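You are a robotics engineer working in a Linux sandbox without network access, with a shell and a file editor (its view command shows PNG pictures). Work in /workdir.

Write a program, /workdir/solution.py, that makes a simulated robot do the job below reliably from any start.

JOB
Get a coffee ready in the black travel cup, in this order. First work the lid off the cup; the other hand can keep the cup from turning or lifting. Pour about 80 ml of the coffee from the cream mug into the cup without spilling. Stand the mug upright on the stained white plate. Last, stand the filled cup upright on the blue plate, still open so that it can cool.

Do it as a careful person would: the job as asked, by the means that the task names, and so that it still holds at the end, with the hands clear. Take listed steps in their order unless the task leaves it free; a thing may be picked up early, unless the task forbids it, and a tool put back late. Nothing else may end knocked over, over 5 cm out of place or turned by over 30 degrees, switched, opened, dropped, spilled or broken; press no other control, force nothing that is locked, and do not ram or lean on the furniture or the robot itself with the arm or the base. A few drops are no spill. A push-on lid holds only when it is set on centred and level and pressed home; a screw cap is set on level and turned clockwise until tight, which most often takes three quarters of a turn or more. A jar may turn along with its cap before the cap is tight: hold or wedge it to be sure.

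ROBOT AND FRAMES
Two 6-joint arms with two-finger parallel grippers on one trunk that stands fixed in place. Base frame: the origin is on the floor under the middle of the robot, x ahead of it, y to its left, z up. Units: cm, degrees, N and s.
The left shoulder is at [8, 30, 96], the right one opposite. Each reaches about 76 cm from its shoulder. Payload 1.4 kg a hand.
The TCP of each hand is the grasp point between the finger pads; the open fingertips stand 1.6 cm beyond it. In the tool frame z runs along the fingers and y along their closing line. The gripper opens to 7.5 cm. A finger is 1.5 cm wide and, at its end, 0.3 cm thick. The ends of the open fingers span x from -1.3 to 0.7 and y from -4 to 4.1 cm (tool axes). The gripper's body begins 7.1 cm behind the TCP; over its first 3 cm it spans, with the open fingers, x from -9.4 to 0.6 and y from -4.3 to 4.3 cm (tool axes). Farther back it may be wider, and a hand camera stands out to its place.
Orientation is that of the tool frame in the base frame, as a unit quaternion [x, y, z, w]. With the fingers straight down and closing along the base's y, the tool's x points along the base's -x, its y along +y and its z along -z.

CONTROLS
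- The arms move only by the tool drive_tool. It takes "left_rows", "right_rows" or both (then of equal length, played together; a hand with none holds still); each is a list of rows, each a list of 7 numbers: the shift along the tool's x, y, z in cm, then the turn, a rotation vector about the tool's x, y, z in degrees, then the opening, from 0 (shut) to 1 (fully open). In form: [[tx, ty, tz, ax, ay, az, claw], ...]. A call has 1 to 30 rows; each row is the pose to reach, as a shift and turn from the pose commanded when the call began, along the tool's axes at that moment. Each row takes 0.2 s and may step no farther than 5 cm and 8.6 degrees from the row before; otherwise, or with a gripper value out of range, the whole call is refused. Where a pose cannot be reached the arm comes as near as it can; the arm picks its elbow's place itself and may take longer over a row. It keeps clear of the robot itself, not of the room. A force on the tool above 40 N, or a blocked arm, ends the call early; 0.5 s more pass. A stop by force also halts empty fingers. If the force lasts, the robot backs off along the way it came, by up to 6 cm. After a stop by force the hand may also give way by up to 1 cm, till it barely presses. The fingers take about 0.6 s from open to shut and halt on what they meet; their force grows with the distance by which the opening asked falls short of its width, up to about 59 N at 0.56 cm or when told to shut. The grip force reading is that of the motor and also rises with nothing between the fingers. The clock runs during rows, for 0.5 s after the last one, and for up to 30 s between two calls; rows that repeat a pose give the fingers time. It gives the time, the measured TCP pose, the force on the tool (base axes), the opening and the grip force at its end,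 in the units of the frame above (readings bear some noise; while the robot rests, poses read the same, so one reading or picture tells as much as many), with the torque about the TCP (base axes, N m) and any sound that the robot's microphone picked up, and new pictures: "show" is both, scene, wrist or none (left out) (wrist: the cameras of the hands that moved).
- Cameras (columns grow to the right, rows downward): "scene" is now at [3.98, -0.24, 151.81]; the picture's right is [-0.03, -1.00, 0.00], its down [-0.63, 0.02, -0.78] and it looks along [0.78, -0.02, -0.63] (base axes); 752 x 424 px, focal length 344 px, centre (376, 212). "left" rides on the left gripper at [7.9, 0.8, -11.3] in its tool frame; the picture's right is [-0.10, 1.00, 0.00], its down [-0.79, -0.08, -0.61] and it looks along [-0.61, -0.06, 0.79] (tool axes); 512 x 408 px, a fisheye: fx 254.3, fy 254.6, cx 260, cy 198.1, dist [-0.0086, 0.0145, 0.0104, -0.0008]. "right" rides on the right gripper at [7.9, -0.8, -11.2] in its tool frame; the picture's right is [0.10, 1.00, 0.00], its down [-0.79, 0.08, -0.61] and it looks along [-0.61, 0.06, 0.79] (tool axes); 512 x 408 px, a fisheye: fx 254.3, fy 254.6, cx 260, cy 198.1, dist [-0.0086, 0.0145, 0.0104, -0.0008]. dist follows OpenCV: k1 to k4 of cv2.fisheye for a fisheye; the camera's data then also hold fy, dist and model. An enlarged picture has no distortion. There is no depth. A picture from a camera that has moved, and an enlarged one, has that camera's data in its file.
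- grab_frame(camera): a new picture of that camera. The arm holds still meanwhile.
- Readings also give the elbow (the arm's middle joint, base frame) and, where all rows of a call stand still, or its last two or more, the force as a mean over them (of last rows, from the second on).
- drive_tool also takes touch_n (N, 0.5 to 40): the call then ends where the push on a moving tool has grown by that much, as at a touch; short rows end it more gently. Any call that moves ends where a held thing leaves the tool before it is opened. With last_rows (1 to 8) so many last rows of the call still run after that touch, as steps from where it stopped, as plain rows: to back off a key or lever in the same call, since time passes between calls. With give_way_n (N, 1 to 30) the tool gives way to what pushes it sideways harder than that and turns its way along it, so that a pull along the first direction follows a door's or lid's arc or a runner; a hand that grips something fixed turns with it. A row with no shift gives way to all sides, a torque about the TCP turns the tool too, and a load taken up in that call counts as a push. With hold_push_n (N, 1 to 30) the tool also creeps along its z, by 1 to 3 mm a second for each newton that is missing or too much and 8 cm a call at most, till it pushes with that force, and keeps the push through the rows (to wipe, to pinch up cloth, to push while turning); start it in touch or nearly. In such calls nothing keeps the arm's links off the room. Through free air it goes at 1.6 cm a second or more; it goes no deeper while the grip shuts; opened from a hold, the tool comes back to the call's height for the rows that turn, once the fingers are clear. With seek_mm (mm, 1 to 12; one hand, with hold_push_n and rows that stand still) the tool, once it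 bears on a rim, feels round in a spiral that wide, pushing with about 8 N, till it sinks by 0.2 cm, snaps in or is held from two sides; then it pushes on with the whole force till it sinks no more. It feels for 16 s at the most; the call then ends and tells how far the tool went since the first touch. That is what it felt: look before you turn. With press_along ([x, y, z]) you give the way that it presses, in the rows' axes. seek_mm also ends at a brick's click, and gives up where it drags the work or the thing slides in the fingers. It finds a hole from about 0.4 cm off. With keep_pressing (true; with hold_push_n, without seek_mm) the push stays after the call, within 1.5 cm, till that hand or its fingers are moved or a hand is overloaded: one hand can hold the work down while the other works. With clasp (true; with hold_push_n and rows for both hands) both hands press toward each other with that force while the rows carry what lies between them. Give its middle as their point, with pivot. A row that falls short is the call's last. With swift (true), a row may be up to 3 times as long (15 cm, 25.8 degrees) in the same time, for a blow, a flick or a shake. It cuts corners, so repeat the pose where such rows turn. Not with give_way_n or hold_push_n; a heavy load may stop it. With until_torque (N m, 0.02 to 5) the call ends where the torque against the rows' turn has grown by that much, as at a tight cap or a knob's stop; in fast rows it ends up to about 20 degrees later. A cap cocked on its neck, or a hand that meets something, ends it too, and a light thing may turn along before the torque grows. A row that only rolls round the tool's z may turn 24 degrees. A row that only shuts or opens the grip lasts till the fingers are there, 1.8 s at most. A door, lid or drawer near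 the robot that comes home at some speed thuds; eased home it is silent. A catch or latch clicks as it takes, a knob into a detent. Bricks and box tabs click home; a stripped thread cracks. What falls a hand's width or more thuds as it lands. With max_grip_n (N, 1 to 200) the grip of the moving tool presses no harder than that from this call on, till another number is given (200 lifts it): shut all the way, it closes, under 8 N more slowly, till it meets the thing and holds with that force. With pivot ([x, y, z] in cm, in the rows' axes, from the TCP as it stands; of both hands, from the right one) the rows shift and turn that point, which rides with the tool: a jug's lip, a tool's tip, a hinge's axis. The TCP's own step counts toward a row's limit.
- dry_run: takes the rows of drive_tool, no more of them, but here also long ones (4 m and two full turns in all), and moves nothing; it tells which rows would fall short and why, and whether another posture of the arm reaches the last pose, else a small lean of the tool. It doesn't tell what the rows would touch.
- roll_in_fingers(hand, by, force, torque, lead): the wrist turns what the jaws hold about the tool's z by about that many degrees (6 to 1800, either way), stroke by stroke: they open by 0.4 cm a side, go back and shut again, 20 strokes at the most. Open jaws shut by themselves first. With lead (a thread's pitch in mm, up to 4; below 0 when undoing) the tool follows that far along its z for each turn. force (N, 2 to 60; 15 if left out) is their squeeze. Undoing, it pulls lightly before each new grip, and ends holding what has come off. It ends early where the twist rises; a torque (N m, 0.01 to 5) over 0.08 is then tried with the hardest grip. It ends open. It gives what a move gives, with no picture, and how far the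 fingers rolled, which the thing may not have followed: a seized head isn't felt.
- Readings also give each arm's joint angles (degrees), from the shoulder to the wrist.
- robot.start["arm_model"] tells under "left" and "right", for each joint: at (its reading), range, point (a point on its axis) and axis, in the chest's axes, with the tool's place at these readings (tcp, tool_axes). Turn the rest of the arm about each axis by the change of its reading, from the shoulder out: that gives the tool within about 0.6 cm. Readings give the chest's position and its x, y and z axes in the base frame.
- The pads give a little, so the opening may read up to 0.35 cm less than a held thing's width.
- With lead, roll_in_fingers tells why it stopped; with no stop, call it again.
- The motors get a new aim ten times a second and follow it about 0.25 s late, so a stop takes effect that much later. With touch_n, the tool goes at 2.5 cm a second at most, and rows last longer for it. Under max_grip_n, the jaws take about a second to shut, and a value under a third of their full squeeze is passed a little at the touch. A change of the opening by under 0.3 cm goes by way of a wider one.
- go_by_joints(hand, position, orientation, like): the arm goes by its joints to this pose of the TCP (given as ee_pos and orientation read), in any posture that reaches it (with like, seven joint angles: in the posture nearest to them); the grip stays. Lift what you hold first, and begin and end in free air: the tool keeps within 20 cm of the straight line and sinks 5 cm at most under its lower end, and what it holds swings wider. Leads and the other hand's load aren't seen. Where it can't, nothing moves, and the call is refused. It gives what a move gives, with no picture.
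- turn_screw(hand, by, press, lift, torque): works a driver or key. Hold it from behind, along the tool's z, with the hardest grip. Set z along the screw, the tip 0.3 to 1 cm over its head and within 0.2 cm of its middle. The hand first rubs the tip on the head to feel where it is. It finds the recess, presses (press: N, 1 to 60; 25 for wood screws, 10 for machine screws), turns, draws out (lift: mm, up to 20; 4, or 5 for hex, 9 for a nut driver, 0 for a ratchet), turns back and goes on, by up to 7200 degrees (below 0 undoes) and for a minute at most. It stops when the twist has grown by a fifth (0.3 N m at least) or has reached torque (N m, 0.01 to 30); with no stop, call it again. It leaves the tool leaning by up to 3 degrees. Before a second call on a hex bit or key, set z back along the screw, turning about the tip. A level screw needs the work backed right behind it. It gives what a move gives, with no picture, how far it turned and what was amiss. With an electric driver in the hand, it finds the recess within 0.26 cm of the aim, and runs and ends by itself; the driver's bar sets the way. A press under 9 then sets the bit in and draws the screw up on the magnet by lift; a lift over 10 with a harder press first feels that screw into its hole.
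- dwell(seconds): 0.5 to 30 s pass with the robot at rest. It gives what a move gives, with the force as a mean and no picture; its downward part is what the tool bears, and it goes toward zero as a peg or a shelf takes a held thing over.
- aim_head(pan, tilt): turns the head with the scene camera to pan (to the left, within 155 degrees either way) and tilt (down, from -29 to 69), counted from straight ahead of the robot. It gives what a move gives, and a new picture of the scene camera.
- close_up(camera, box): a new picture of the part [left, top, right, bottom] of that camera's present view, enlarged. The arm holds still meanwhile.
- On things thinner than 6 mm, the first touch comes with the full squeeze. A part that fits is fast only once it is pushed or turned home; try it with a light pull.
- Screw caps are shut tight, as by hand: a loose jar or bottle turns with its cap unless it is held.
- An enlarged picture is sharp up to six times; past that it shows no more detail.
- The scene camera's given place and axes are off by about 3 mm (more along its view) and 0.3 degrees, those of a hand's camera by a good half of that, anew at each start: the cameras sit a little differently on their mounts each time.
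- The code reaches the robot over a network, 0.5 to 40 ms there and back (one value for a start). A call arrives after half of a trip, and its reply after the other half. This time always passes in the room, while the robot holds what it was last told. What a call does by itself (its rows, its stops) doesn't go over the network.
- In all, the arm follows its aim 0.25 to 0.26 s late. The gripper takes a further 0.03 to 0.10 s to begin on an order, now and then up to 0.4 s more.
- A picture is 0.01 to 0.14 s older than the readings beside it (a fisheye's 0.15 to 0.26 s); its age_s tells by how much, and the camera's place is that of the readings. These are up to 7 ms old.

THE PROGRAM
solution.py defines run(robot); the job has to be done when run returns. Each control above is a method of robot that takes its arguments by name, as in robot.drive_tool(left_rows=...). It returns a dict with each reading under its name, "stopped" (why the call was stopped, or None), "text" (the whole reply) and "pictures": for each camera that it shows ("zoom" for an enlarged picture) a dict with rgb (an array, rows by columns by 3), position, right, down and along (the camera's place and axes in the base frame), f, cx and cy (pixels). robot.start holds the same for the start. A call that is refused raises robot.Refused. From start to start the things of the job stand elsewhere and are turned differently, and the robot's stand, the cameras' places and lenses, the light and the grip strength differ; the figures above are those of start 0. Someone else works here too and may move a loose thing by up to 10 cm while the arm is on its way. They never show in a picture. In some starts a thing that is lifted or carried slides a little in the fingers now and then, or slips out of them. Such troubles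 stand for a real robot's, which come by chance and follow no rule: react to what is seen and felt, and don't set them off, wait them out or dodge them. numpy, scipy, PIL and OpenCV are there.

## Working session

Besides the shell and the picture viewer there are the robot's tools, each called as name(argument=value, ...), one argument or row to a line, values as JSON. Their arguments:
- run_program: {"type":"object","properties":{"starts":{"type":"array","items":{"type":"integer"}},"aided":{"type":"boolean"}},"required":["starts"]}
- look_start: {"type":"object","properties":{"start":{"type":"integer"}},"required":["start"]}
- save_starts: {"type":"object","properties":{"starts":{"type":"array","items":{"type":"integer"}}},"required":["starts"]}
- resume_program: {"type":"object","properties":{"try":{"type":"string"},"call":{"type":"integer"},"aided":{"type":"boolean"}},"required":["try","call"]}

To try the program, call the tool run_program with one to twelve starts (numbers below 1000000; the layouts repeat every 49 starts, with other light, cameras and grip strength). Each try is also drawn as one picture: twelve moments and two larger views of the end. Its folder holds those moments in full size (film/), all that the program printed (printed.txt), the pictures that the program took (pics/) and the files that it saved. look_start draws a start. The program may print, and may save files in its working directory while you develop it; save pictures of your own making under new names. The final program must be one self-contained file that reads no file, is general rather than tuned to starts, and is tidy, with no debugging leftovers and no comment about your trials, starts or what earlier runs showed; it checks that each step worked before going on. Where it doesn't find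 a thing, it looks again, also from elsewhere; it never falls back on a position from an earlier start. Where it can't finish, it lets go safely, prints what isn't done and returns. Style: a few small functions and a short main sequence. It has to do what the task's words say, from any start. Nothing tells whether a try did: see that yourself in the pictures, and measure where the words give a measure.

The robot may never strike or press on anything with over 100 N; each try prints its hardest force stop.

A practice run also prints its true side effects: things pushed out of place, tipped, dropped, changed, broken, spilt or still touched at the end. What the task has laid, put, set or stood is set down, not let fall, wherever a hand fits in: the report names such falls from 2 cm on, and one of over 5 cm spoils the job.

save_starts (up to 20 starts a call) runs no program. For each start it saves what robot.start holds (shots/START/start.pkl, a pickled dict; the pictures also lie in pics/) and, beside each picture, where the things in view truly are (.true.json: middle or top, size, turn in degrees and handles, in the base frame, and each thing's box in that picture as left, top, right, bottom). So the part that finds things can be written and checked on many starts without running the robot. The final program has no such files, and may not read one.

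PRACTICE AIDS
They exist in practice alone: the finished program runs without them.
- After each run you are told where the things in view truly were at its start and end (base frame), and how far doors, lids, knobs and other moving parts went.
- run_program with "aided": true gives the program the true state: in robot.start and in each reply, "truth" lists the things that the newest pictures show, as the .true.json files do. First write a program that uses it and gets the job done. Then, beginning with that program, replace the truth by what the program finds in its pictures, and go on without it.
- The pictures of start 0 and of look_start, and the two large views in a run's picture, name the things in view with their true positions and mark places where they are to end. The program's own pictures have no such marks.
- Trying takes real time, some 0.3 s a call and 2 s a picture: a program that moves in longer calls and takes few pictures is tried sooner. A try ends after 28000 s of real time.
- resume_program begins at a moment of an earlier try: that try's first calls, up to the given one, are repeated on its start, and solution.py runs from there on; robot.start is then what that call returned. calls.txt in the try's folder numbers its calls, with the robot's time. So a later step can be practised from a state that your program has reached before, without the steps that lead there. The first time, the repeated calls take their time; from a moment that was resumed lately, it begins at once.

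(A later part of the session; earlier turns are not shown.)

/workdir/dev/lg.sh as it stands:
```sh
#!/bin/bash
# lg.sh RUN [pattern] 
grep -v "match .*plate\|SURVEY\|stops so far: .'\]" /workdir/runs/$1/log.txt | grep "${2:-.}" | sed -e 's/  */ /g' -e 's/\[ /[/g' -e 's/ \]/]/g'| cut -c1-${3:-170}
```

```bash
cd /workdir && cat dev/hooks.py; dev/lg.sh 041_start69 | head -70
```

```text
# ================================================================ logging for practice only
import pickle, time, traceback
np.set_printoptions(precision=2, suppress=True, linewidth=200)
_LOG, _REC, _N = open('log.txt', 'w'), [], [0]
_RIG = []
def _log(*a):
    print(f'[{_N[0]}]', *a, file=_LOG, flush=True)
def _truth():
    out = {}
    for t in _RIG[0].now.get('truth') or []:
        c = t['centre']
        if t['name'] == 'mug': out['mug'] = (np.array(c) - apply(spin(z=t['yaw']), [1.8, 0, 4.73]), t['yaw'], t['tilt'], t['foot_top_z'][0])
        if t['name'] == 'travel cup': out['cup'] = (np.array(c) - [0, 0, 5], 0, t['tilt'], t['foot_top_z'][0])
        if t['name'] == 'travel cup lid': out['lid'] = (np.array(c) - [0, 0, 0.7], 0, t['tilt'], t['foot_top_z'][0])
        if t['name'] == 'side plate': out['white plate' if c[1] > 0 else 'blue plate'] = (np.array(c) - [0, 0, 1], 0, t['tilt'], t['foot_top_z'][0])
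    return out
def _tr(name):
    t = _truth().get(name)
    return '' if t is None else f'true {t[0].round(1)} yaw {t[1]} tilt {t[2]} foot {t[3] - COUNTER:.1f}'
def _hd(P): return f"h{yaw_of(P @ spin(y=-90)):.0f}/d{tilt_of(P) - 90:.0f}"
def _xy(P): return 'None' if P is None else f"({P[0, 3]:.1f},{P[1, 3]:.1f},{P[2, 3] - COUNTER:.1f};{yaw_of(P):.0f})"
def _wrap(owner, name, after=None, before=None):
    d = globals()
    if owner is None and name not in d or owner is not None and not hasattr(owner, name): return
    f = d[name] if owner is None else getattr(owner, name)
    def g(*a, **k):
        if before: before(*a, **k)
        try:
            r = f(*a, **k)
        except Setback as s:
            if not hasattr(s, 'told'): s.told = 1; _log('SETBACK in', name, s, 'shares', _SH[-2:])
            raise
        if after: after(r, *a, **k)
        return r
    d.__setitem__(name, g) if owner is None else setattr(owner, name, g)
_SH = []
def _call(r, rig, control, **k):
    _RIG[:] = [rig]; _N[0] += 1
    for cam, p in (r.get('pictures') or {}).items(): p['file'] = f'{_N[0]:03d}_{cam}'
    note = [l for l in r['text'].split('\n') if not l.startswith(('t:', 'left_', 'right_', 'chest', 'head', 'taken', 'stops so')) and 'joints allow' not in l and 'pics/' not in l]
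    if control == 'drive_tool' and note: _log('note', note)
    _REC.append(dict(kind='call', n=_N[0], control=control, t=rig.now['t'], real=time.time() - _T0[0], clock=time.time(), truth=r.get('truth'), now={k: v for k, v in rig.now.items() if k.startswith(('left_', 'right_'))},
                     arms={a.name: dict(goal=a.goal, aim=a.aim, pose=a.pose, trim=a.trim.copy(), weight=a.weight, grasp=a.grasp, load=a.load) for a in rig.arms.values()}, room=dict(rig.room.poses), edge=rig.room.edge,
                     pics={c: _meta(p) for c, p in (r.get('pictures') or {}).items()}))
def _meta(p): return {k: v for k, v in p.items() if k not in ('rgb', 'colours')}
def _refine(r, pic, shape, pose, balls, expected, spread):
    _SH.append(round(float(r[1]), 2))
    _REC.append(dict(kind='refine', n=_N[0], pic=_meta(pic), shape=next(k for k, v in globals().items() if v is shape), pose=pose, balls=balls, expected=expected, spread=spread, result=r))
def _match(r, rig, name, guess, *a):
    t = _truth().get(name); P = rig.room.poses.get(name)
    _log(' match', name, _xy(P) if r else 'NO ' + _xy(guess), _SH[-len(THINGS[name].shapes):], '' if t is None or not r else f"err {(P[:3, 3] - t[0]).round(1)} {wrap(yaw_of(P) - t[1]) * (name == 'mug'):.0f} tilt {t[2]}")
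def _sight(r, rig, arm, name, expected, *a):
    if r is None: return _log(' sight', arm.name, name, 'NONE', _SH[-1])
    c = [0, 0, 5]; R = arm.pose[:3, :3]
    _log(' sight', arm.name, name, max(_SH[-6:]), 'd', apply(r, c) - apply(expected, c), 'turn', turn_of(r @ inv(expected)).round(1), 'cam', np.round(arm.camera_shifts[-1:], 2), _tr(name))
def _peek(arm, tag):
    if arm.move and 'truth' in arm.rig.robot.start and PEEK:
        arm.rig.call('grab_frame', camera=arm.name)
    if arm.move: _log(tag, arm.name, arm.move.name, 'w', arm.width, 'goal', _xy(arm.goal @ inv(arm.grasp)), 'read', _xy(arm.pose @ inv(arm.grasp)), _tr(arm.move.name) if PEEK else '')
_T0 = [0]; _wrap(Rig, 'call', _call, lambda *a, **k: _T0.__setitem__(0, time.time())); _wrap(None, 'refine', _refine); _wrap(Rig, 'match', _match); _wrap(Rig, 'sight', _sight)
_wrap(Rig, 'confirm', lambda r, rig, *n: _log(' confirm', n, _SH[len(_SH) - len(n):], [round(hidden(rig.wide, outline(rig.wide, rig.shapes[k], rig.room.poses[k])[0], rig.covers(k)).mean(), 2).item() for k in n]))
_wrap(Rig, 'hang', lambda r, rig, arm: _log(' hang', r[0].round(1), round(r[1], 1), arm.move.name, max(_SH[-20 if arm.move.name == 'mug' else -4:]), 'read', _xy(arm.pose @ inv(arm.grasp)), _tr(arm.move.name)))
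_wrap(Rig, 'survey', None, lambda rig: _log('SURVEY t', rig.now['t']))
_wrap(None, 'take', lambda r, rig, m: _log('taken w', rig.arms[m.hold.side].width, 'off', (inv(rig.arms[m.hold.side].goal) @ rig.arms[m.hold.side].pose)[:3, 3], 'trim', rig.arms[m.hold.side].trim.round(1), 'q3', joints(m.hold.side, rig.arms[m.hold.side].goal)[2].round()),
      lambda rig, m: _log('TAKE', m.name, next(k for k, v in globals().items() if isinstance(v, Hold) and v.ways is m.hold.ways), m.hold.side, _hd(m.way[2]), _xy(m.start), '>', _xy(m.end), 'q', joints(m.hold.side, m.way[2]).round()))
_wrap(None, "put", None, lambda rig, arm, end: _peek(arm, "carried"))
_wrap(None, 'release', None, lambda rig, arm: _peek(arm, 'release'))
_wrap(None, 'pull_apart', lambda r, rig: [_peek(a, 'parted') for a in rig.arms.values()])
_wrap(None, 'gauge', lambda r, pic, e: (_REC.append(dict(kind='gauge', n=_N[0], pic=_meta(pic), expected=e, result=r)), _log(' gauge ml', round(r[1], 1), 'tilt', round(tilt_of(e)), round(tilt_of(r[0]), 1), 'lip d', apply(r[0], MUG_LIP) - apply(e, MUG_LIP), 'turn', turn_of(inv(e) @ r[0]).round(1), 'true tilt', (_truth().get('mug') or [0] * 3)[2])))
_wrap(None, 'stroke', lambda r, *a: _log('stroke', np.round(a, 1), 'peak', r.max()))
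PEEK = True
_run = run
def run(robot):
    t0 = time.time()
    import signal, threading, os
    def late(*a): raise TimeoutError('watchdog')
    try:
        signal.signal(signal.SIGALRM, late); signal.alarm(3000)
    except ValueError:
        _log('no alarm')
    dog = threading.Timer(3100, lambda: os._exit(1)); dog.daemon = True; dog.start()
    try:
        _run(robot)
    except Exception:
        print(traceback.format_exc()[-120:]); _log(traceback.format_exc())
    dog.cancel(); signal.alarm(0)
    _log('END real', round(time.time() - t0), 'sim', _RIG[0].now['t'])
    pickle.dump(_REC, open('rec.pkl', 'wb'))
[9] match cup (51.7,-10.1,0.0;0) [0.94, 0.56] 
[10] match mug (42.0,6.5,0.0;-74) [0.67] 
[10] TAKE mug BY_RIM 1 h26/d25 (42.0,6.5,0.0;-74) > (50.5,11.0,0.0;-175) q [-49. 9. 103. 39. 61. -58.]
[13] confirm ('cup', 'mug') [0.67, 0.96] [0.0, 0.87]
[16] sight left mug 0.45 d [-0.58 -2.46 1.92] turn [-1.4 -5.1 -0.] cam [0.07] 
[20] sight left mug 0.95 d [-0.52 0.11 0.16] turn [-5. -0.6 -0.4] cam [0.07] 
[24] sight left mug 0.94 d [0.24 0.23 0.22] turn [-0.2 0.3 -0.1] cam [0.07] 
[26] taken w 0.82 off [0.16 0.21 0.07] trim [-0.2 -0.2 -0.5 -0.3 -0.1 -0.] q3 105.0
[27] confirm () [] []
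[29] confirm () [] []
[29] carried left mug w 0.81 goal (50.5,11.0,2.7;-175) read (50.2,11.5,1.9;-175) 
[31] release left mug w 0.81 goal (50.5,11.0,-0.8;-175) read (50.6,11.3,-0.8;-175) 
[42] match cup (51.6,-10.1,0.0;0) [0.92, 0.34] 
[43] match mug (50.2,12.5,0.0;-178) [0.86] 
[43] TAKE cup BY_TOP -1 h-30/d40 (51.6,-10.1,0.0;0) > (42.1,-6.0,0.0;0) q [34. 32. 73. 47. -44. 53.]
[46] confirm ('cup', 'mug') [0.86, 0.87] [0.77, 0.0]
[49] sight right cup 0.92 d [0.05 0.6 0.94] turn [-0.6 0.3 -0.] cam [-0.07] 
[53] sight right cup 0.95 d [0.02 -0.3 -0.16] turn [-0.5 -0.5 0.] cam [-0.06] 
[58] taken w 6.8 off [0.05 0.12 0.04] trim [-0.1 0.3 0.2 -0. 0.2 0.3] q3 70.0
[61] hang [0.3 -0.1 0.] 0 cup 0.76 read (51.4,-9.8,2.6;1) 
[61] confirm () [] []
[62] confirm () [] []
[62] carried right cup w 6.8 goal (42.1,-6.0,2.3;-0) read (41.9,-5.9,2.4;0) 
[64] hang [0.3 -0.1 -0.] 0 cup 0.76 read (41.9,-5.9,2.3;0) 
[66] release right cup w 6.8 goal (42.1,-6.0,-0.8;-0) read (42.3,-5.9,0.0;0) 
[77] match cup (42.2,-5.9,0.0;0) [0.93, 0.33] 
[78] match mug (50.1,12.4,0.0;-178) [0.86] 
[78] TAKE cup BY_WAIST -1 h96/d46 (42.2,-5.9,0.0;0) > None q [14. 26. 93. 53. 43. 101.]
[82] confirm ('cup', 'mug') [0.93, 0.87] [0.0, 0.0]
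[85] sight right cup 0.75 d [-0.92 0.33 -0.85] turn [-1.4 -2.9 0.] cam [0.03] 
[89] sight right cup 0.72 d [0.2 0.2 0.37] turn [0.5 -0.1 0.] cam [0.01] 
[92] taken w 5.9 off [0.04 0.23 -0.13] trim [0.3 -0.3 0.5 -0.9 0.2 0.8] q3 98.0
[92] TAKE cup BY_LID 1 h-75/d35 (42.2,-5.9,0.0;0) > None q [-37. 19. 88. 24. -30. 24.]
[95] confirm ('cup', 'mug') [0.72, 0.66] [0.11, 0.76]
[98] sight left cup 0.65 d [-0.38 -1.1 2.48] turn [-1.4 -2.6 -0.] cam [0.01] 
[101] sight left cup 0.81 d [-0.36 -0.36 0.01] turn [-0.9 -0.8 -0.] cam [0.03] 
[103] taken w 7.08 off [0.14 0.04 -0.08] trim [0. 0. 0. 0. 0. 0.] q3 89.0
[104] note ['heard: pop']
[106] parted left cup w 7.08 goal (42.2,-6.1,2.8;-0) read (42.2,-5.9,2.6;0) 
[106] parted right cup w 5.9 goal (42.2,-5.9,0.0;-0) read (42.1,-5.9,0.2;-0) 
[107] release right cup w 5.9 goal (42.2,-5.9,0.0;-0) read (42.1,-5.9,0.2;-0) 
[115] carried left lid w 7.08 goal (56.1,46.5,3.3;66) read (56.0,46.8,3.3;65) 
[117] release left lid w 7.08 goal (56.1,46.5,0.2;66) read (56.1,46.7,0.3;66) 
[128] match cup (42.2,-6.1,0.0;0) [0.55, 0.82] 
[129] match mug (50.1,12.4,0.0;-178) [0.86] 
[130] match lid NO (56.1,46.5,0.0;0) [0.02] 
[131] match lid (58.8,44.3,0.0;0) [0.98] 
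[131] TAKE mug BY_HANDLE 1 h2/d38 (50.1,12.4,0.0;-178) > None q [-35. 2. 121. 11. 28. -25.]
[135] confirm ('cup', 'mug') [0.74, 0.77] [0.0, 0.37]
[138] sight left mug 0.9 d [-1.12 -0.48 2.91] turn [-4.8 -2.2 -0.] cam [0.03] 
[142] sight left mug 0.88 d [0.4 -0.31 0.21] turn [-0.4 -1. 0.1] cam [0.04] 
[144] taken w 1.4 off [0.06 -0.07 0.11] trim [-0.5 0.2 0.3 -0.2 0.2 -0.6] q3 122.0
[147] hang [-0.2 0.2 0.3] 1.0 mug 0.93 read (50.4,12.4,2.5;-178) 
[148] confirm ('cup',) [0.75] [0.0]
[149] note ['stopped in row 9 (left hand): the held thing left the tool; the commanded pose is now the measured one']
[150] release left mug w 0.0 goal (52.7,6.8,8.2;163) read (52.7,6.8,8.2;163) 
[161] match cup (42.2,-6.1,0.0;0) [0.55, 0.81] 
[162] match mug (49.2,11.6,0.0;-171) [0.78] 
[163] match lid (58.8,44.3,0.0;0) [0.98] 
[163] TAKE mug BY_HANDLE 1 h9/d38 (49.2,11.6,0.0;-171) > None q [-40. 5. 116. 18. 36. -35.]
[166] confirm ('cup', 'mug') [0.98, 0.83] [0.0, 0.79]
[169] sight left mug 0.87 d [-1.51 -0.71 2.26] turn [-5.5 -1.7 0.] cam [0.] 
[173] sight left mug 0.88 d [0.77 -0.02 0.62] turn [-0.6 -0.7 0.1] cam [0.04] 
[176] sight left mug 0.89 d [-0.01 -0.07 -0.1] turn [0.3 -0.4 0.1] cam [0.02] 
[180] taken w 1.37 off [0.01 -0.06 -0.03] trim [0.3 -0.3 0. -0. -0.5 -0.1] q3 117.0
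[183] hang [-0.2 0.1 0.2] 1.4 mug 0.92 read (49.5,11.6,2.3;-171) 
[184] confirm ('cup',) [0.71] [0.0]
[186] confirm ('cup',) [0.58] [0.0]
[188] hang [-0.3 0.1 0.3] 0.0 mug 0.96 read (49.9,3.2,2.4;142) 
[191] gauge ml 82.3 tilt 38 31.2 lip d [-1.43 1.13 -0.45] turn [6.9 2.3 0.] true tilt 0
```

```bash
cd /workdir && ls runs/041_start69; cat runs/041_start69/printed.txt; cat runs/041_start76/printed.txt; dev/lg.sh 041_start76 'TAKE\|note\|SETBACK\|release\|match lid' 150; for s in 69 70 71 72 73 74 75 76 77 78 80 82; do echo $s $(grep -c "match lid NO" runs/041_start$s/log.txt) $(grep END runs/041_start$s/log.txt); done
```

```text
calls.txt
film
film.png
log.txt
pics
printed.txt
rec.pkl
solution.py
Setback: stopped in row 9 (left hand): the held thing left the tool; the commanded pose is now the measured one.
About 80 ml poured.
Setback: stopped in row 9 (left hand): the held thing left the tool; the commanded pose is now the measured one.
About 79 ml poured.
[11] TAKE mug BY_RIM 1 h-73/d30 (56.2,14.0,0.0;-3) > (42.0,17.0,0.0;110) q [-7. 27. 78. 39. -52. 48.]
[30] note ['stopped in row 9 (left hand): the held thing left the tool; the commanded pose is now the measured one']
[31] release left mug w 0.0 goal (54.8,13.7,6.5;24) read (54.8,13.7,6.5;24) 
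[43] TAKE mug BY_RIM 1 h-84/d30 (50.9,10.4,0.0;-4) > (42.0,17.0,0.0;110) q [-11. 23. 83. 48. -56. 59.]
[60] release left mug w 0.79 goal (42.0,17.0,-0.8;110) read (42.9,17.3,1.3;110) 
[72] TAKE cup BY_TOP -1 h10/d25 (61.7,0.8,0.0;0) > (41.6,0.0,0.0;0) q [34. 42. 67. 8. -21. 11.]
[95] release right cup w 6.99 goal (41.6,-0.0,-0.8;-0) read (41.3,0.7,0.0;0) 
[107] TAKE cup BY_WAIST -1 h106/d46 (41.6,0.7,0.0;0) > None q [22. 36. 80. 58. 44. 99.]
[121] TAKE cup BY_LID 1 h-45/d30 (41.6,0.7,0.0;0) > None q [-37. 1. 115. 4. -7. 4.]
[135] note ['heard: pop']
[138] release right cup w 5.78 goal (41.6,0.7,0.0;-0) read (41.3,0.8,0.2;-0) 
[148] release left lid w 7.13 goal (41.6,-13.5,-0.3;35) read (41.6,-13.5,2.2;36) 
[161] match lid (41.6,-13.8,0.0;0) [0.98] 
[161] TAKE mug BY_HANDLE 1 h-70/d38 (41.5,15.5,0.0;110) > None q [4. 2. 117. 42. -49. 66.]
[220] release left mug w 1.35 goal (48.0,35.5,-0.1;130) read (48.1,35.2,0.7;130) 
[233] match lid (41.6,-13.8,0.0;0) [0.98] 
[233] TAKE cup BY_TOP -1 h-20/d40 (41.0,0.8,0.0;0) > (56.2,-22.0,0.7;0) q [53. 30. 75. 56. -47. 65.]
[257] release right cup w 6.17 goal (56.2,-22.0,-0.1;0) read (56.4,-21.8,0.3;0) 
[270] match lid (41.6,-13.8,0.0;0) [0.98] 
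69 1 [279] END real 961 sim 468.7
70 0 [333] END real 1064 sim 537.0
71 0 [292] END real 945 sim 461.2
72 0 [235] END real 887 sim 389.0
73 0 [204] END real 733 sim 319.5
74 0 [231] END real 842 sim 380.4
75 0 [235] END real 823 sim 388.7
76 0 [270] END real 1015 sim 455.5
77 0 [205] END real 735 sim 344.2
78 0 [241] END real 904 sim 421.0
80 0 [244] END real 885 sim 395.9
82 0 [196] END real 682 sim 325.1
```

View /workdir/runs/041_start69/film.png

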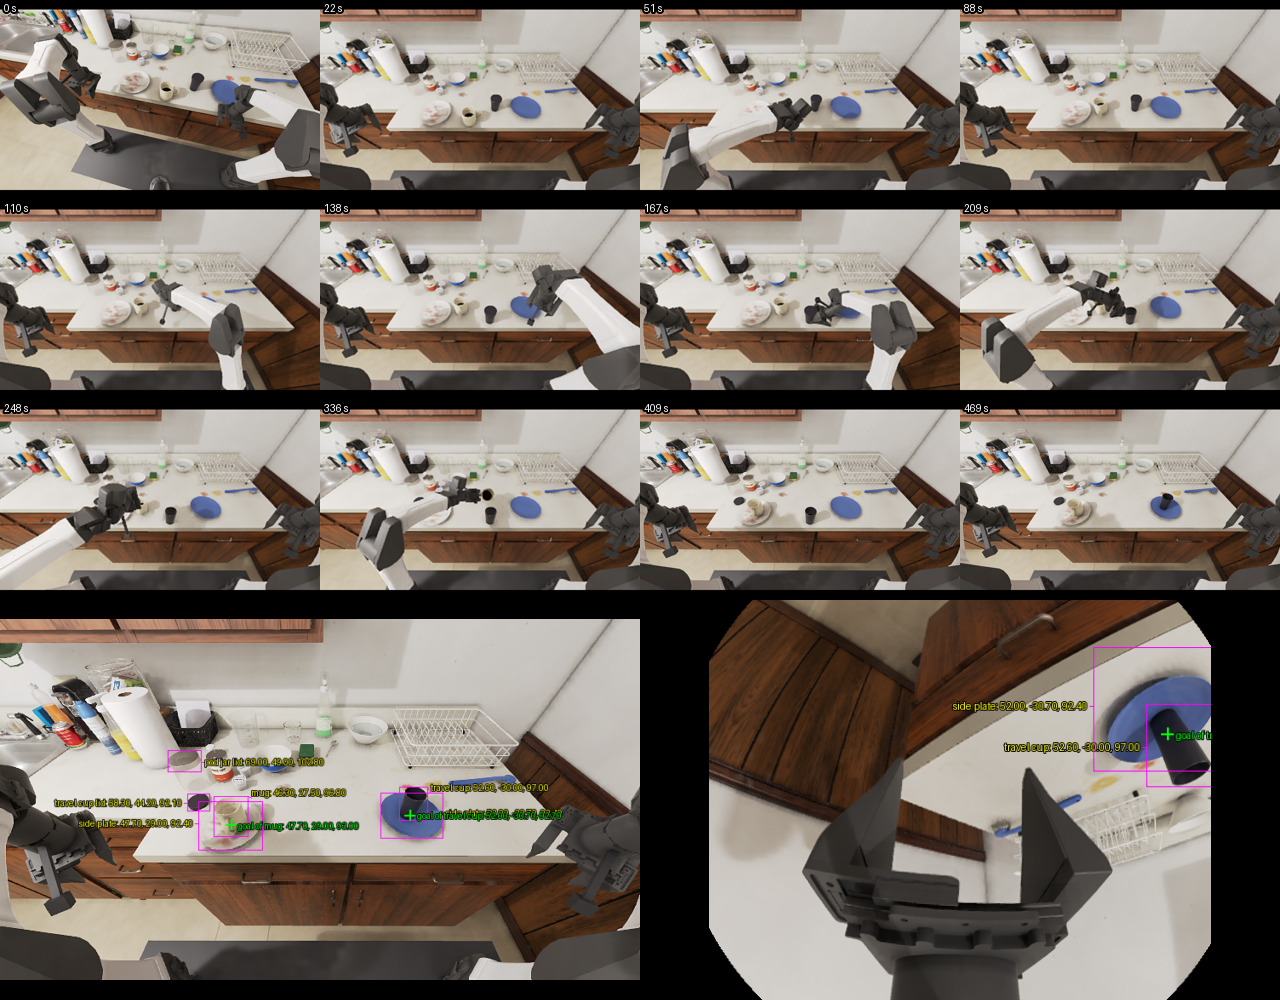

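run_program(
  starts=[98,99,100,101,102,103,104,105,106,107,108,109],
  aided=false,
)

```text
start 98: the program ran to its end; ended at 405 s after 244 calls; force stops 0; side effects: none; picture: runs/042_start98/film.png
truly, at the start (base frame, cm): travel cup middle [61.1, -11.5, 96.4], turned 45.0 degrees; mug middle [57.5, 6.4, 96.1], turned 62.0 degrees; side plate middle [63.7, 34.6, 92.4], turned 0.0 degrees; side plate middle [67.6, -34.8, 92.4], turned -78.0 degrees; travel cup lid middle [61.1, -11.5, 101.0], turned 45.0 degrees; utensil drawer middle [72.6, 26.5, 75.9], slid to 0.0 (shut 0.0, open 38.0); coffee drawer middle [72.6, -38.5, 75.9], slid to 0.0 (shut 0.0, open 38.0); coffee pod middle [81.5, 35.5, 93.6], turned -90.0 degrees
truly, at the end (base frame, cm): travel cup middle [67.9, -35.7, 97.0], turned 45.0 degrees; mug middle [62.6, 35.7, 96.8], turned 151.0 degrees; side plate middle [63.7, 34.6, 92.4], turned 0.0 degrees; side plate middle [67.6, -34.8, 92.4], turned -78.0 degrees; travel cup lid middle [60.0, 53.3, 92.1], turned 106.0 degrees
truly, parts that move: utensil drawer slides from 0 (shut) to 380 (open) mm: 0 at the start, 0 to 0 on the way, 0 at the end; coffee drawer slides from 0 (shut) to 380 (open) mm: 0 at the start, 0 to 0 on the way, 0 at the end
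About 78 ml poured.

start 99: the program ran to its end; ended at 405 s after 247 calls; force stops 0; side effects: none; picture: runs/042_start99/film.png
truly, at the start (base frame, cm): travel cup middle [62.2, -15.1, 96.4], turned 100.0 degrees; mug middle [52.9, 8.5, 96.1], turned 81.0 degrees; side plate middle [49.7, 32.8, 92.4], turned 5.0 degrees; side plate middle [46.8, -42.7, 92.4], turned -45.0 degrees; utensil drawer middle [57.6, 21.5, 75.9], slid to 0.0 (shut 0.0, open 38.0); coffee drawer middle [57.6, -43.5, 75.9], slid to 0.0 (shut 0.0, open 38.0); travel cup lid middle [62.2, -15.1, 101.0], turned 100.0 degrees; coffee pod middle [66.5, 30.5, 93.6], turned -90.0 degrees; pod jar middle [69.0, 49.0, 97.5], turned -28.0 degrees; coffee pod middle [74.0, 30.5, 93.6], turned -50.0 degrees; food can middle [73.0, 39.0, 96.8], turned -90.0 degrees
truly, at the end (base frame, cm): travel cup middle [47.7, -41.7, 97.0], turned 120.0 degrees; mug middle [48.7, 33.8, 96.8], turned 151.0 degrees; side plate middle [49.7, 32.8, 92.4], turned 5.0 degrees; side plate middle [46.8, -42.7, 92.4], turned -45.0 degrees; coffee drawer middle [57.6, -43.5, 75.9], slid to 0.0 (shut 0.0, open 38.0)
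truly, parts that move: utensil drawer slides from 0 (shut) to 380 (open) mm: 0 at the start, 0 to 0 on the way, 0 at the end; coffee drawer slides from 0 (shut) to 380 (open) mm: 0 at the start, 0 to 0 on the way, 0 at the end
About 80 ml poured.

start 100: the program ran to its end; ended at 394 s after 237 calls; force stops 0; side effects: none; picture: runs/042_start100/film.png
truly, at the start (base frame, cm): travel cup middle [60.2, -2.3, 96.4], turned 10.0 degrees; mug middle [38.6, 21.2, 96.1], turned 36.0 degrees; side plate middle [42.3, 45.9, 92.4], turned -171.0 degrees; side plate middle [42.3, -28.2, 92.4], turned -117.0 degrees; utensil drawer middle [52.6, 36.5, 75.9], slid to 0.0 (shut 0.0, open 38.0); coffee pod middle [61.5, 45.5, 93.6], turned -90.0 degrees; dish brush middle [63.5, -48.5, 93.4], turned -90.0 degrees; coffee pod middle [69.0, 45.5, 93.6], turned -50.0 degrees; coffee drawer middle [52.6, -28.5, 75.9], slid to 0.0 (shut 0.0, open 38.0); travel cup lid middle [60.2, -2.3, 101.0], turned 10.0 degrees; can lid middle [68.0, 54.0, 102.4], turned -90.0 degrees; cereal bowl middle [74.0, 34.0, 94.8], turned -90.0 degrees
truly, at the end (base frame, cm): travel cup middle [42.8, -28.3, 97.0], turned 12.0 degrees; mug middle [41.0, 46.8, 96.8], turned 151.0 degrees; side plate middle [42.3, 45.9, 92.4], turned -171.0 degrees; side plate middle [42.3, -28.2, 92.4], turned -117.0 degrees; coffee pod middle [61.5, 45.5, 93.6], turned -90.0 degrees; dish brush middle [63.5, -48.5, 93.4], turned -90.0 degrees; pod jar lid middle [64.0, 64.0, 102.8], turned -28.0 degrees; utensil drawer middle [52.6, 36.5, 75.9], slid to 0.0 (shut 0.0, open 38.0); pod jar middle [64.0, 64.0, 97.5], turned -28.0 degrees; can lid middle [68.0, 54.0, 102.4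], turned -90.0 degrees
truly, parts that move: utensil drawer slides from 0 (shut) to 380 (open) mm: 0 at the start, 0 to 0 on the way, 0 at the end; coffee drawer slides from 0 (shut) to 380 (open) mm: 0 at the start, 0 to 0 on the way, 0 at the end
About 79 ml poured.

start 101: the program ran to its end; ended at 383 s after 237 calls; force stops 0; side effects: none; picture: runs/042_start101/film.png
truly, at the start (base frame, cm): travel cup middle [63.9, -13.4, 96.4], turned 16.0 degrees; mug middle [48.9, 7.3, 96.1], turned -129.0 degrees; side plate middle [48.9, 34.5, 92.4], turned 90.0 degrees; side plate middle [44.7, -35.8, 92.4], turned 94.0 degrees; coffee pod middle [66.5, 30.5, 93.6], turned -90.0 degrees; utensil drawer middle [57.6, 21.5, 75.9], slid to 0.0 (shut 0.0, open 38.0); pod jar lid middle [69.0, 49.0, 102.8], turned -28.0 degrees; can lid middle [73.0, 39.0, 102.4], turned -90.0 degrees; pod jar middle [69.0, 49.0, 97.5], turned -28.0 degrees; coffee drawer middle [57.6, -43.5, 75.9], slid to 0.0 (shut 0.0, open 38.0); food can middle [73.0, 39.0, 96.8], turned -90.0 degrees; coffee pod middle [74.0, 30.5, 93.6], turned -50.0 degrees
truly, at the end (base frame, cm): travel cup middle [45.6, -36.0, 97.0], turned 28.0 degrees; mug middle [47.9, 34.0, 96.8], turned -178.0 degrees; side plate middle [48.9, 34.5, 92.4], turned 90.0 degrees; side plate middle [44.7, -35.8, 92.4], turned 94.0 degrees; pod jar lid middle [69.0, 49.0, 102.8], turned -28.0 degrees
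truly, parts that move: utensil drawer slides from 0 (shut) to 380 (open) mm: 0 at the start, 0 to 0 on the way, 0 at the end; coffee drawer slides from 0 (shut) to 380 (open) mm: 0 at the start, 0 to 0 on the way, 0 at the end
About 79 ml poured.

start 102: the program ran to its end; ended at 394 s after 233 calls; force stops 0; side effects: none; picture: runs/042_start102/film.png
truly, at the start (base frame, cm): travel cup middle [55.9, -7.7, 96.4], turned 83.0 degrees; mug middle [51.0, 8.3, 96.1], turned -5.0 degrees; side plate middle [49.4, 34.5, 92.4], turned -97.0 degrees; side plate middle [53.2, -31.7, 92.4], turned 2.0 degrees; coffee drawer middle [57.6, -33.5, 75.9], slid to 0.0 (shut 0.0, open 38.0); utensil drawer middle [57.6, 31.5, 75.9], slid to 0.0 (shut 0.0, open 38.0); travel cup lid middle [55.9, -7.7, 101.0], turned 83.0 degrees; coffee pod middle [66.5, 40.5, 93.6], turned -90.0 degrees
truly, at the end (base frame, cm): travel cup middle [54.1, -31.2, 97.0], turned 90.0 degrees; mug middle [48.5, 36.3, 96.8], turned 130.0 degrees; side plate middle [49.4, 34.5, 92.4], turned -97.0 degrees; side plate middle [53.2, -31.7, 92.4], turned 2.0 degrees; travel cup lid middle [42.3, -19.0, 92.1], turned 96.0 degrees
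truly, parts that move: coffee drawer slides from 0 (shut) to 380 (open) mm: 0 at the start, 0 to 0 on the way, 0 at the end; utensil drawer slides from 0 (shut) to 380 (open) mm: 0 at the start, 0 to 0 on the way, 0 at the end
About 77 ml poured.

start 103: the program ran to its end; ended at 327 s after 199 calls; force stops 0; side effects: none; picture: runs/042_start103/film.png
truly, at the start (base frame, cm): travel cup middle [45.2, -1.3, 96.4], turned -41.0 degrees; mug middle [55.9, 12.0, 96.1], turned -148.0 degrees; side plate middle [49.2, 30.7, 92.4], turned -83.0 degrees; side plate middle [47.0, -39.5, 92.4], turned 126.0 degrees; utensil drawer middle [57.6, 26.5, 75.9], slid to 0.0 (shut 0.0, open 38.0); travel cup lid middle [45.2, -1.3, 101.0], turned -41.0 degrees; coffee drawer middle [57.6, -38.5, 75.9], slid to 0.0 (shut 0.0, open 38.0); coffee pod middle [66.5, 35.5, 93.6], turned -90.0 degrees; coffee pod middle [74.0, 35.5, 93.6], turned -50.0 degrees
truly, at the end (base frame, cm): travel cup middle [47.5, -39.8, 97.0], turned -42.0 degrees; mug middle [48.2, 31.3, 96.8], turned 161.0 degrees; side plate middle [49.2, 30.7, 92.4], turned -83.0 degrees; side plate middle [47.0, -39.5, 92.4], turned 126.0 degrees
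truly, parts that move: utensil drawer slides from 0 (shut) to 380 (open) mm: 0 at the start, 0 to 0 on the way, 0 at the end; coffee drawer slides from 0 (shut) to 380 (open) mm: 0 at the start, 0 to 0 on the way, 0 at the end
About 83 ml poured.

start 104: the program ran to its end; ended at 391 s after 240 calls; force stops 0; side effects: none; picture: runs/042_start104/film.png
truly, at the start (base frame, cm): travel cup middle [62.7, 6.2, 96.4], turned -27.0 degrees; mug middle [45.7, 12.2, 96.1], turned -136.0 degrees; side plate middle [49.1, 38.4, 92.4], turned -176.0 degrees; side plate middle [51.7, -21.9, 92.4], turned -85.0 degrees; coffee drawer middle [57.6, -33.5, 75.9], slid to 0.0 (shut 0.0, open 38.0); utensil drawer middle [57.6, 31.5, 75.9], slid to 0.0 (shut 0.0, open 38.0); travel cup lid middle [62.7, 6.2, 101.0], turned -27.0 degrees; coffee pod middle [66.5, 40.5, 93.6], turned -90.0 degrees
truly, at the end (base frame, cm): travel cup middle [52.0, -21.1, 97.0], turned -25.0 degrees; mug middle [47.6, 37.4, 96.8], turned -179.0 degrees; side plate middle [49.1, 38.4, 92.4], turned -176.0 degrees; side plate middle [51.7, -21.9, 92.4], turned -85.0 degrees; travel cup lid middle [45.1, 53.8, 92.1], turned 2.0 degrees; coffee pod middle [66.5, 40.5, 93.6], turned -90.0 degrees
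truly, parts that move: coffee drawer slides from 0 (shut) to 380 (open) mm: 0 at the start, 0 to 0 on the way, 0 at the end; utensil drawer slides from 0 (shut) to 380 (open) mm: 0 at the start, 0 to 0 on the way, 0 at the end
About 81 ml poured.

start 105: the program ran to its end; ended at 354 s after 211 calls; force stops 0; side effects: none; picture: runs/042_start105/film.png
truly, at the start (base frame, cm): travel cup middle [50.5, -16.4, 96.4], turned -21.0 degrees; mug middle [70.9, 1.5, 96.1], turned -168.0 degrees; side plate middle [56.2, 28.8, 92.4], turned -75.0 degrees; side plate middle [69.6, -27.6, 92.4], turned -174.0 degrees; travel cup lid middle [50.5, -16.4, 101.0], turned -21.0 degrees; coffee drawer middle [67.6, -43.5, 75.9], slid to 0.0 (shut 0.0, open 38.0); utensil drawer middle [67.6, 21.5, 75.9], slid to 0.0 (shut 0.0, open 38.0)
truly, at the end (base frame, cm): travel cup middle [70.2, -27.2, 97.0], turned -21.0 degrees; mug middle [54.2, 29.6, 96.8], turned 170.0 degrees; side plate middle [56.2, 28.8, 92.4], turned -75.0 degrees; side plate middle [69.6, -27.6, 92.4], turned -174.0 degrees; travel cup lid middle [61.5, 47.9, 92.1], turned 65.0 degrees
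truly, parts that move: coffee drawer slides from 0 (shut) to 380 (open) mm: 0 at the start, 0 to 0 on the way, 0 at the end; utensil drawer slides from 0 (shut) to 380 (open) mm: 0 at the start, 0 to 0 on the way, 0 at the end
About 81 ml poured.

start 106: the program ran to its end; ended at 341 s after 208 calls; force stops 0; side effects: none; picture: runs/042_start106/film.png
truly, at the start (base frame, cm): travel cup middle [61.1, 3.0, 96.4], turned 14.0 degrees; mug middle [44.1, 9.8, 96.1], turned 165.0 degrees; side plate middle [49.7, 32.5, 92.4], turned 101.0 degrees; side plate middle [51.0, -31.3, 92.4], turned -111.0 degrees; utensil drawer middle [57.6, 31.5, 75.9], slid to 0.0 (shut 0.0, open 38.0); coffee drawer middle [57.6, -33.5, 75.9], slid to 0.0 (shut 0.0, open 38.0); coffee pod middle [66.5, 40.5, 93.6], turned -90.0 degrees; travel cup lid middle [61.1, 3.0, 101.0], turned 14.0 degrees; coffee pod middle [74.0, 40.5, 93.6], turned -50.0 degrees
truly, at the end (base frame, cm): travel cup middle [51.5, -31.3, 97.0], turned 14.0 degrees; mug middle [48.4, 32.2, 96.8], turned 170.0 degrees; side plate middle [49.7, 32.5, 92.4], turned 101.0 degrees; side plate middle [51.0, -31.3, 92.4], turned -111.0 degrees; travel cup lid middle [44.6, 48.4, 92.1], turned 42.0 degrees
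truly, parts that move: utensil drawer slides from 0 (shut) to 380 (open) mm: 0 at the start, 0 to 0 on the way, 0 at the end; coffee drawer slides from 0 (shut) to 380 (open) mm: 0 at the start, 0 to 0 on the way, 0 at the end
About 76 ml poured.

start 107: the program ran to its end; ended at 377 s after 235 calls; force stops 0; side effects: none; picture: runs/042_start107/film.png
truly, at the start (base frame, cm): travel cup middle [59.5, 0.8, 96.4], turned -35.0 degrees; mug middle [42.0, 10.6, 96.1], turned 72.0 degrees; side plate middle [48.9, 34.2, 92.4], turned 105.0 degrees; side plate middle [44.7, -27.1, 92.4], turned -6.0 degrees; utensil drawer middle [57.6, 31.5, 75.9], slid to 0.0 (shut 0.0, open 38.0); coffee pod middle [66.5, 40.5, 93.6], turned -90.0 degrees; travel cup lid middle [59.5, 0.8, 101.0], turned -35.0 degrees
truly, at the end (base frame, cm): travel cup middle [45.3, -26.4, 97.0], turned -33.0 degrees; mug middle [48.2, 35.9, 96.8], turned 148.0 degrees; side plate middle [48.9, 34.2, 92.4], turned 105.0 degrees; side plate middle [44.7, -27.1, 92.4], turned -6.0 degrees; travel cup lid middle [56.5, 52.4, 92.1], turned 21.0 degrees
truly, parts that move: utensil drawer slides from 0 (shut) to 380 (open) mm: 0 at the start, 0 to 0 on the way, 0 at the end; coffee drawer slides from 0 (shut) to 380 (open) mm: 0 at the start, 0 to 0 on the way, 0 at the end
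About 80 ml poured.

start 108: the program ran to its end; ended at 384 s after 231 calls; force stops 0; side effects: spilled 22 ml or g; something was spilt; picture: runs/042_start108/film.png
truly, at the start (base frame, cm): travel cup middle [46.3, -7.9, 96.4], turned 108.0 degrees; mug middle [58.4, 3.4, 96.1], turned -94.0 degrees; side plate middle [48.2, 24.9, 92.4], turned -134.0 degrees; side plate middle [52.1, -38.8, 92.4], turned 98.0 degrees; travel cup lid middle [46.3, -7.9, 101.0], turned 108.0 degrees; coffee drawer middle [57.6, -43.5, 75.9], slid to 0.0 (shut 0.0, open 38.0); utensil drawer middle [57.6, 21.5, 75.9], slid to 0.0 (shut 0.0, open 38.0); coffee pod middle [66.5, 30.5, 93.6], turned -90.0 degrees; pod jar middle [69.0, 49.0, 97.5], turned -28.0 degrees; pod jar lid middle [69.0, 49.0, 102.8], turned -28.0 degrees; food can middle [73.0, 39.0, 96.8], turned -90.0 degrees
truly, at the end (base frame, cm): travel cup middle [52.1, -39.6, 97.0], turned 110.0 degrees; mug middle [46.7, 25.3, 96.8], turned 174.0 degrees; side plate middle [48.2, 24.9, 92.4], turned -134.0 degrees; side plate middle [52.1, -38.8, 92.4], turned 98.0 degrees
truly, parts that move: coffee drawer slides from 0 (shut) to 380 (open) mm: 0 at the start, 0 to 0 on the way, 0 at the end; utensil drawer slides from 0 (shut) to 380 (open) mm: 0 at the start, 0 to 0 on the way, 0 at the end
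About 77 ml poured.

start 109: the program ran to its end; ended at 401 s after 244 calls; force stops 0; side effects: none; picture: runs/042_start109/film.png
truly, at the start (base frame, cm): travel cup middle [60.6, 8.4, 96.4], turned 162.0 degrees; mug middle [42.1, 10.2, 96.1], turned -70.0 degrees; side plate middle [46.5, 31.8, 92.4], turned 165.0 degrees; side plate middle [57.0, -24.8, 92.4], turned 132.0 degrees; coffee drawer middle [57.6, -33.5, 75.9], slid to 0.0 (shut 0.0, open 38.0); coffee pod middle [66.5, 40.5, 93.6], turned -90.0 degrees
truly, at the end (base frame, cm): travel cup middle [57.3, -24.8, 97.0], turned 140.0 degrees; mug middle [45.2, 31.3, 96.8], turned -172.0 degrees; side plate middle [46.5, 31.8, 92.4], turned 165.0 degrees; side plate middle [57.0, -24.8, 92.4], turned 132.0 degrees; travel cup lid middle [42.7, -17.4, 92.1], turned 152.0 degrees
truly, parts that move: coffee drawer slides from 0 (shut) to 380 (open) mm: 0 at the start, 0 to 0 on the way, 0 at the end; utensil drawer slides from 0 (shut) to 380 (open) mm: 0 at the start, 0 to 0 on the way, 0 at the end
About 80 ml poured.
```

```bash
cd /workdir && dev/lg.sh 042_start108 | tail -45; for s in 98 99 100 101 102 103 104 105 106 107 109; do echo == $s;  dev/lg.sh 042_start$s 'gauge\|stroke' 110 | sed 's/true tilt 0//' | head -6 | tail -3; done
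```

```text
[125] match mug (57.9,7.6,0.0;172) [0.62] 
[126] match lid (42.1,2.6,0.0;0) [0.9] 
[126] TAKE mug BY_HANDLE 1 h-8/d38 (57.9,7.6,0.0;172) > None q [-30. 17. 104. 9. 17. -14.]
[130] confirm ('cup', 'mug') [0.83, 0.7] [0.0, 0.19]
[133] sight left mug 0.97 d [0.16 -0.17 0.31] turn [0.2 1.2 0.] cam [-0.06] 
[137] sight left mug 0.96 d [0.04 -0.02 0.05] turn [0.6 0.1 -0.] cam [-0.06] 
[139] taken w 1.38 off [-0.1 0.06 0.] trim [-0.4 -0.3 0.2 -0.2 0.1 0.2] q3 101.0
[142] hang [-0.2 0.3 0.1] 1.2 mug 0.96 read (58.0,7.9,1.9;172) 
[143] confirm ('cup',) [0.78] [0.0]
[145] confirm ('cup',) [0.63] [0.0]
[147] hang [-0.3 0.3 0.3] 0 mug 0.99 read (54.9,1.1,2.3;137) 
[150] gauge ml 96.2 tilt 38 36.6 lip d [0.3 0.2 -0.07] turn [1.4 0.1 -0.] true tilt 0
[153] gauge ml 121.2 tilt 48 46.4 lip d [0.26 0.37 -0.22] turn [1.6 -2. -0.] true tilt 0
[156] gauge ml 116.5 tilt 52 51.1 lip d [-0.35 0.25 0.17] turn [0.9 -1. -0.] true tilt 0
[159] gauge ml 118.3 tilt 52 52.0 lip d [0.05 0.44 0.16] turn [-0. -0.6 0.] true tilt 0
[160] confirm ('cup',) [0.58] [0.0]
[160] stroke [52. 118.3 80.] peak 83.0
[164] gauge ml 41.5 tilt 59 59.0 lip d [-0.2 0.54 0.02] turn [0. -0.6 0.] true tilt 0
[167] gauge ml 40.9 tilt 59 58.9 lip d [-0.18 0.36 0.34] turn [0.1 -0.4 -0.] true tilt 0
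[171] hang [-0.3 0.2 0.3] 0 mug 0.96 read (54.9,1.3,3.0;137) 
[174] hang [-0.2 0.2 0.3] 0.1 mug 0.9 read (52.7,9.7,4.5;149) 
[174] confirm ('white plate',) [0.1] [0.67]
[176] confirm ('white plate',) [1.0] [0.38]
[176] carried left mug w 1.37 goal (48.2,24.4,4.6;170) read (48.2,24.8,4.4;171) 
[178] hang [-0.2 0.2 0.4] 0 mug 0.88 read (48.2,24.8,4.4;171) 
[180] release left mug w 1.37 goal (48.2,24.4,-0.1;170) read (48.8,24.8,0.7;171) 
[191] match cup (46.3,-8.0,0.0;0) [0.95, 0.58] 
[192] match mug (48.9,24.9,0.7;174) [0.55] 
[193] match lid (42.1,2.6,0.0;0) [0.87] 
[193] TAKE cup BY_TOP -1 h-30/d40 (46.3,-8.0,0.0;0) > (52.3,-39.1,0.7;0) q [40. 26. 81. 51. -46. 61.]
[196] confirm ('cup', 'mug') [0.87, 0.56] [1.0, 0.0]
[199] sight right cup 0.93 d [0.25 -0.73 -0.76] turn [-3. 6.4 -0.] cam [0.1] 
[203] sight right cup 0.91 d [-0.27 0.16 0.13] turn [0.5 0.3 -0.1] cam [0.12] 
[206] taken w 6.14 off [0.09 -0.01 0.2] trim [0.1 0.2 -0.1 0.3 0.1 0.1] q3 72.0
[209] hang [-0.1 -0.1 -0.1] 0 cup 0.59 read (46.4,-8.2,2.2;0) 
[212] hang [0.1 -0.2 -0.3] 0 cup 0.66 read (49.2,-23.7,4.1;0) 
[212] confirm ('blue plate',) [0.14] [0.8]
[214] confirm ('blue plate',) [0.99] [0.13]
[214] carried right cup w 6.14 goal (52.3,-39.1,4.1;-0) read (52.6,-39.3,4.5;0) 
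[216] hang [0.1 -0.1 -0.3] 0 cup 0.61 read (52.7,-39.2,4.6;0) 
[218] release right cup w 6.14 goal (52.3,-39.1,-0.1;-0) read (52.3,-39.1,-0.2;0) 
[229] match cup (52.1,-39.6,0.7;0) [0.96, 0.76] 
[230] match mug (48.9,24.9,0.7;173) [0.53] 
[231] match lid (42.1,2.6,0.0;0) [0.87] 
[231] END real 644 sim 383.1
== 98
[172] gauge ml 119.3 tilt 52 52.2 lip d [0.2 0.26 0.19] turn [-0.2 0.1 -0.] 
[173] stroke [52. 119.5 80.] peak 82.5
[177] gauge ml 41.6 tilt 59 60.2 lip d [0.01 0.26 -0.33] turn [-1.1 -1.2 -0.] 
== 99
[172] gauge ml 116.7 tilt 52 51.3 lip d [-0.17 0.11 -0.78] turn [0.7 -1. -0.] 
[175] gauge ml 118.3 tilt 52 52.0 lip d [0.04 -0.06 -0.12] turn [0. 0.5 -0.] 
[176] stroke [52. 117.3 80.] peak 83.0
== 100
[165] gauge ml 116.1 tilt 52 52.9 lip d [0.26 0.32 -0.28] turn [-0.9 -0.9 0.] 
[166] stroke [52. 117.2 80.] peak 83.0
[170] gauge ml 37.9 tilt 59 60.7 lip d [0.04 0.27 0.08] turn [-1.7 -0.7 0.] 
== 101
[165] gauge ml 119.9 tilt 52 51.5 lip d [0.41 0.26 -0.12] turn [0.5 0.7 0.] 
[166] stroke [52. 121.5 80.] peak 82.0
[170] gauge ml 42.2 tilt 59 59.9 lip d [0.37 0.32 -0.56] turn [-0.9 -0.4 0.] 
== 102
[163] gauge ml 122.7 tilt 52 52.1 lip d [-0.03 0.14 -0.08] turn [-0.1 0.1 -0.] 
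[164] stroke [52. 121.8 80.] peak 82.0
[168] gauge ml 44.6 tilt 59 59.7 lip d [-0.01 0.39 0.45] turn [-0.7 -0.9 0.] 
== 103
[128] gauge ml 118.8 tilt 52 52.5 lip d [0.22 0.08 -0.07] turn [-0.5 -0.9 -0.] 
[129] stroke [52. 119.2 80.] peak 82.5
[133] gauge ml 36.7 tilt 59 60.0 lip d [0.07 0.24 0.41] turn [-1. -0.5 0.] 
== 104
[165] gauge ml 125.3 tilt 52 52.3 lip d [0.51 0.1 -0.46] turn [-0.3 0.3 -0.] 
[168] gauge ml 119.5 tilt 52 52.5 lip d [0.08 0.2 0.16] turn [-0.5 -0.3 0.] 
[169] stroke [52. 121. 80.] peak 82.0
== 105
[133] gauge ml 123.7 tilt 52 52.2 lip d [-0.32 -0.31 0.41] turn [-0.2 0.3 0.] 
[136] gauge ml 118.8 tilt 52 51.3 lip d [-0.4 -0.31 -0.41] turn [0.7 0.7 0.] 
[139] gauge ml 120.8 tilt 52 51.7 lip d [-0.49 -0.12 -0.46] turn [0.3 -0.5 -0.] 
== 106
[136] gauge ml 121.4 tilt 52 51.7 lip d [0.49 0.14 -0.22] turn [0.4 -0.7 0.] 
[137] stroke [52. 121.4 80.] peak 82.0
[141] gauge ml 45.9 tilt 59 59.3 lip d [-0.08 0.04 0.01] turn [-0.3 -0.6 0.] 
== 107
[163] gauge ml 120.5 tilt 52 51.4 lip d [0.28 0.07 -0.11] turn [0.6 -0.2 -0.] 
[164] stroke [52. 120.5 80.] peak 82.5
[168] gauge ml 41.1 tilt 59 60.5 lip d [-0.15 0.16 0.54] turn [-1.5 -0.8 -0.] 
== 109
[170] gauge ml 117.7 tilt 52 52.3 lip d [0.04 -0.04 0.03] turn [-0.3 -0.1 -0.] 
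[171] stroke [52. 119.1 80.] peak 82.5
[175] gauge ml 40.0 tilt 59 59.9 lip d [-0.21 0.14 0.19] turn [-0.9 -0.4 -0.] 
```

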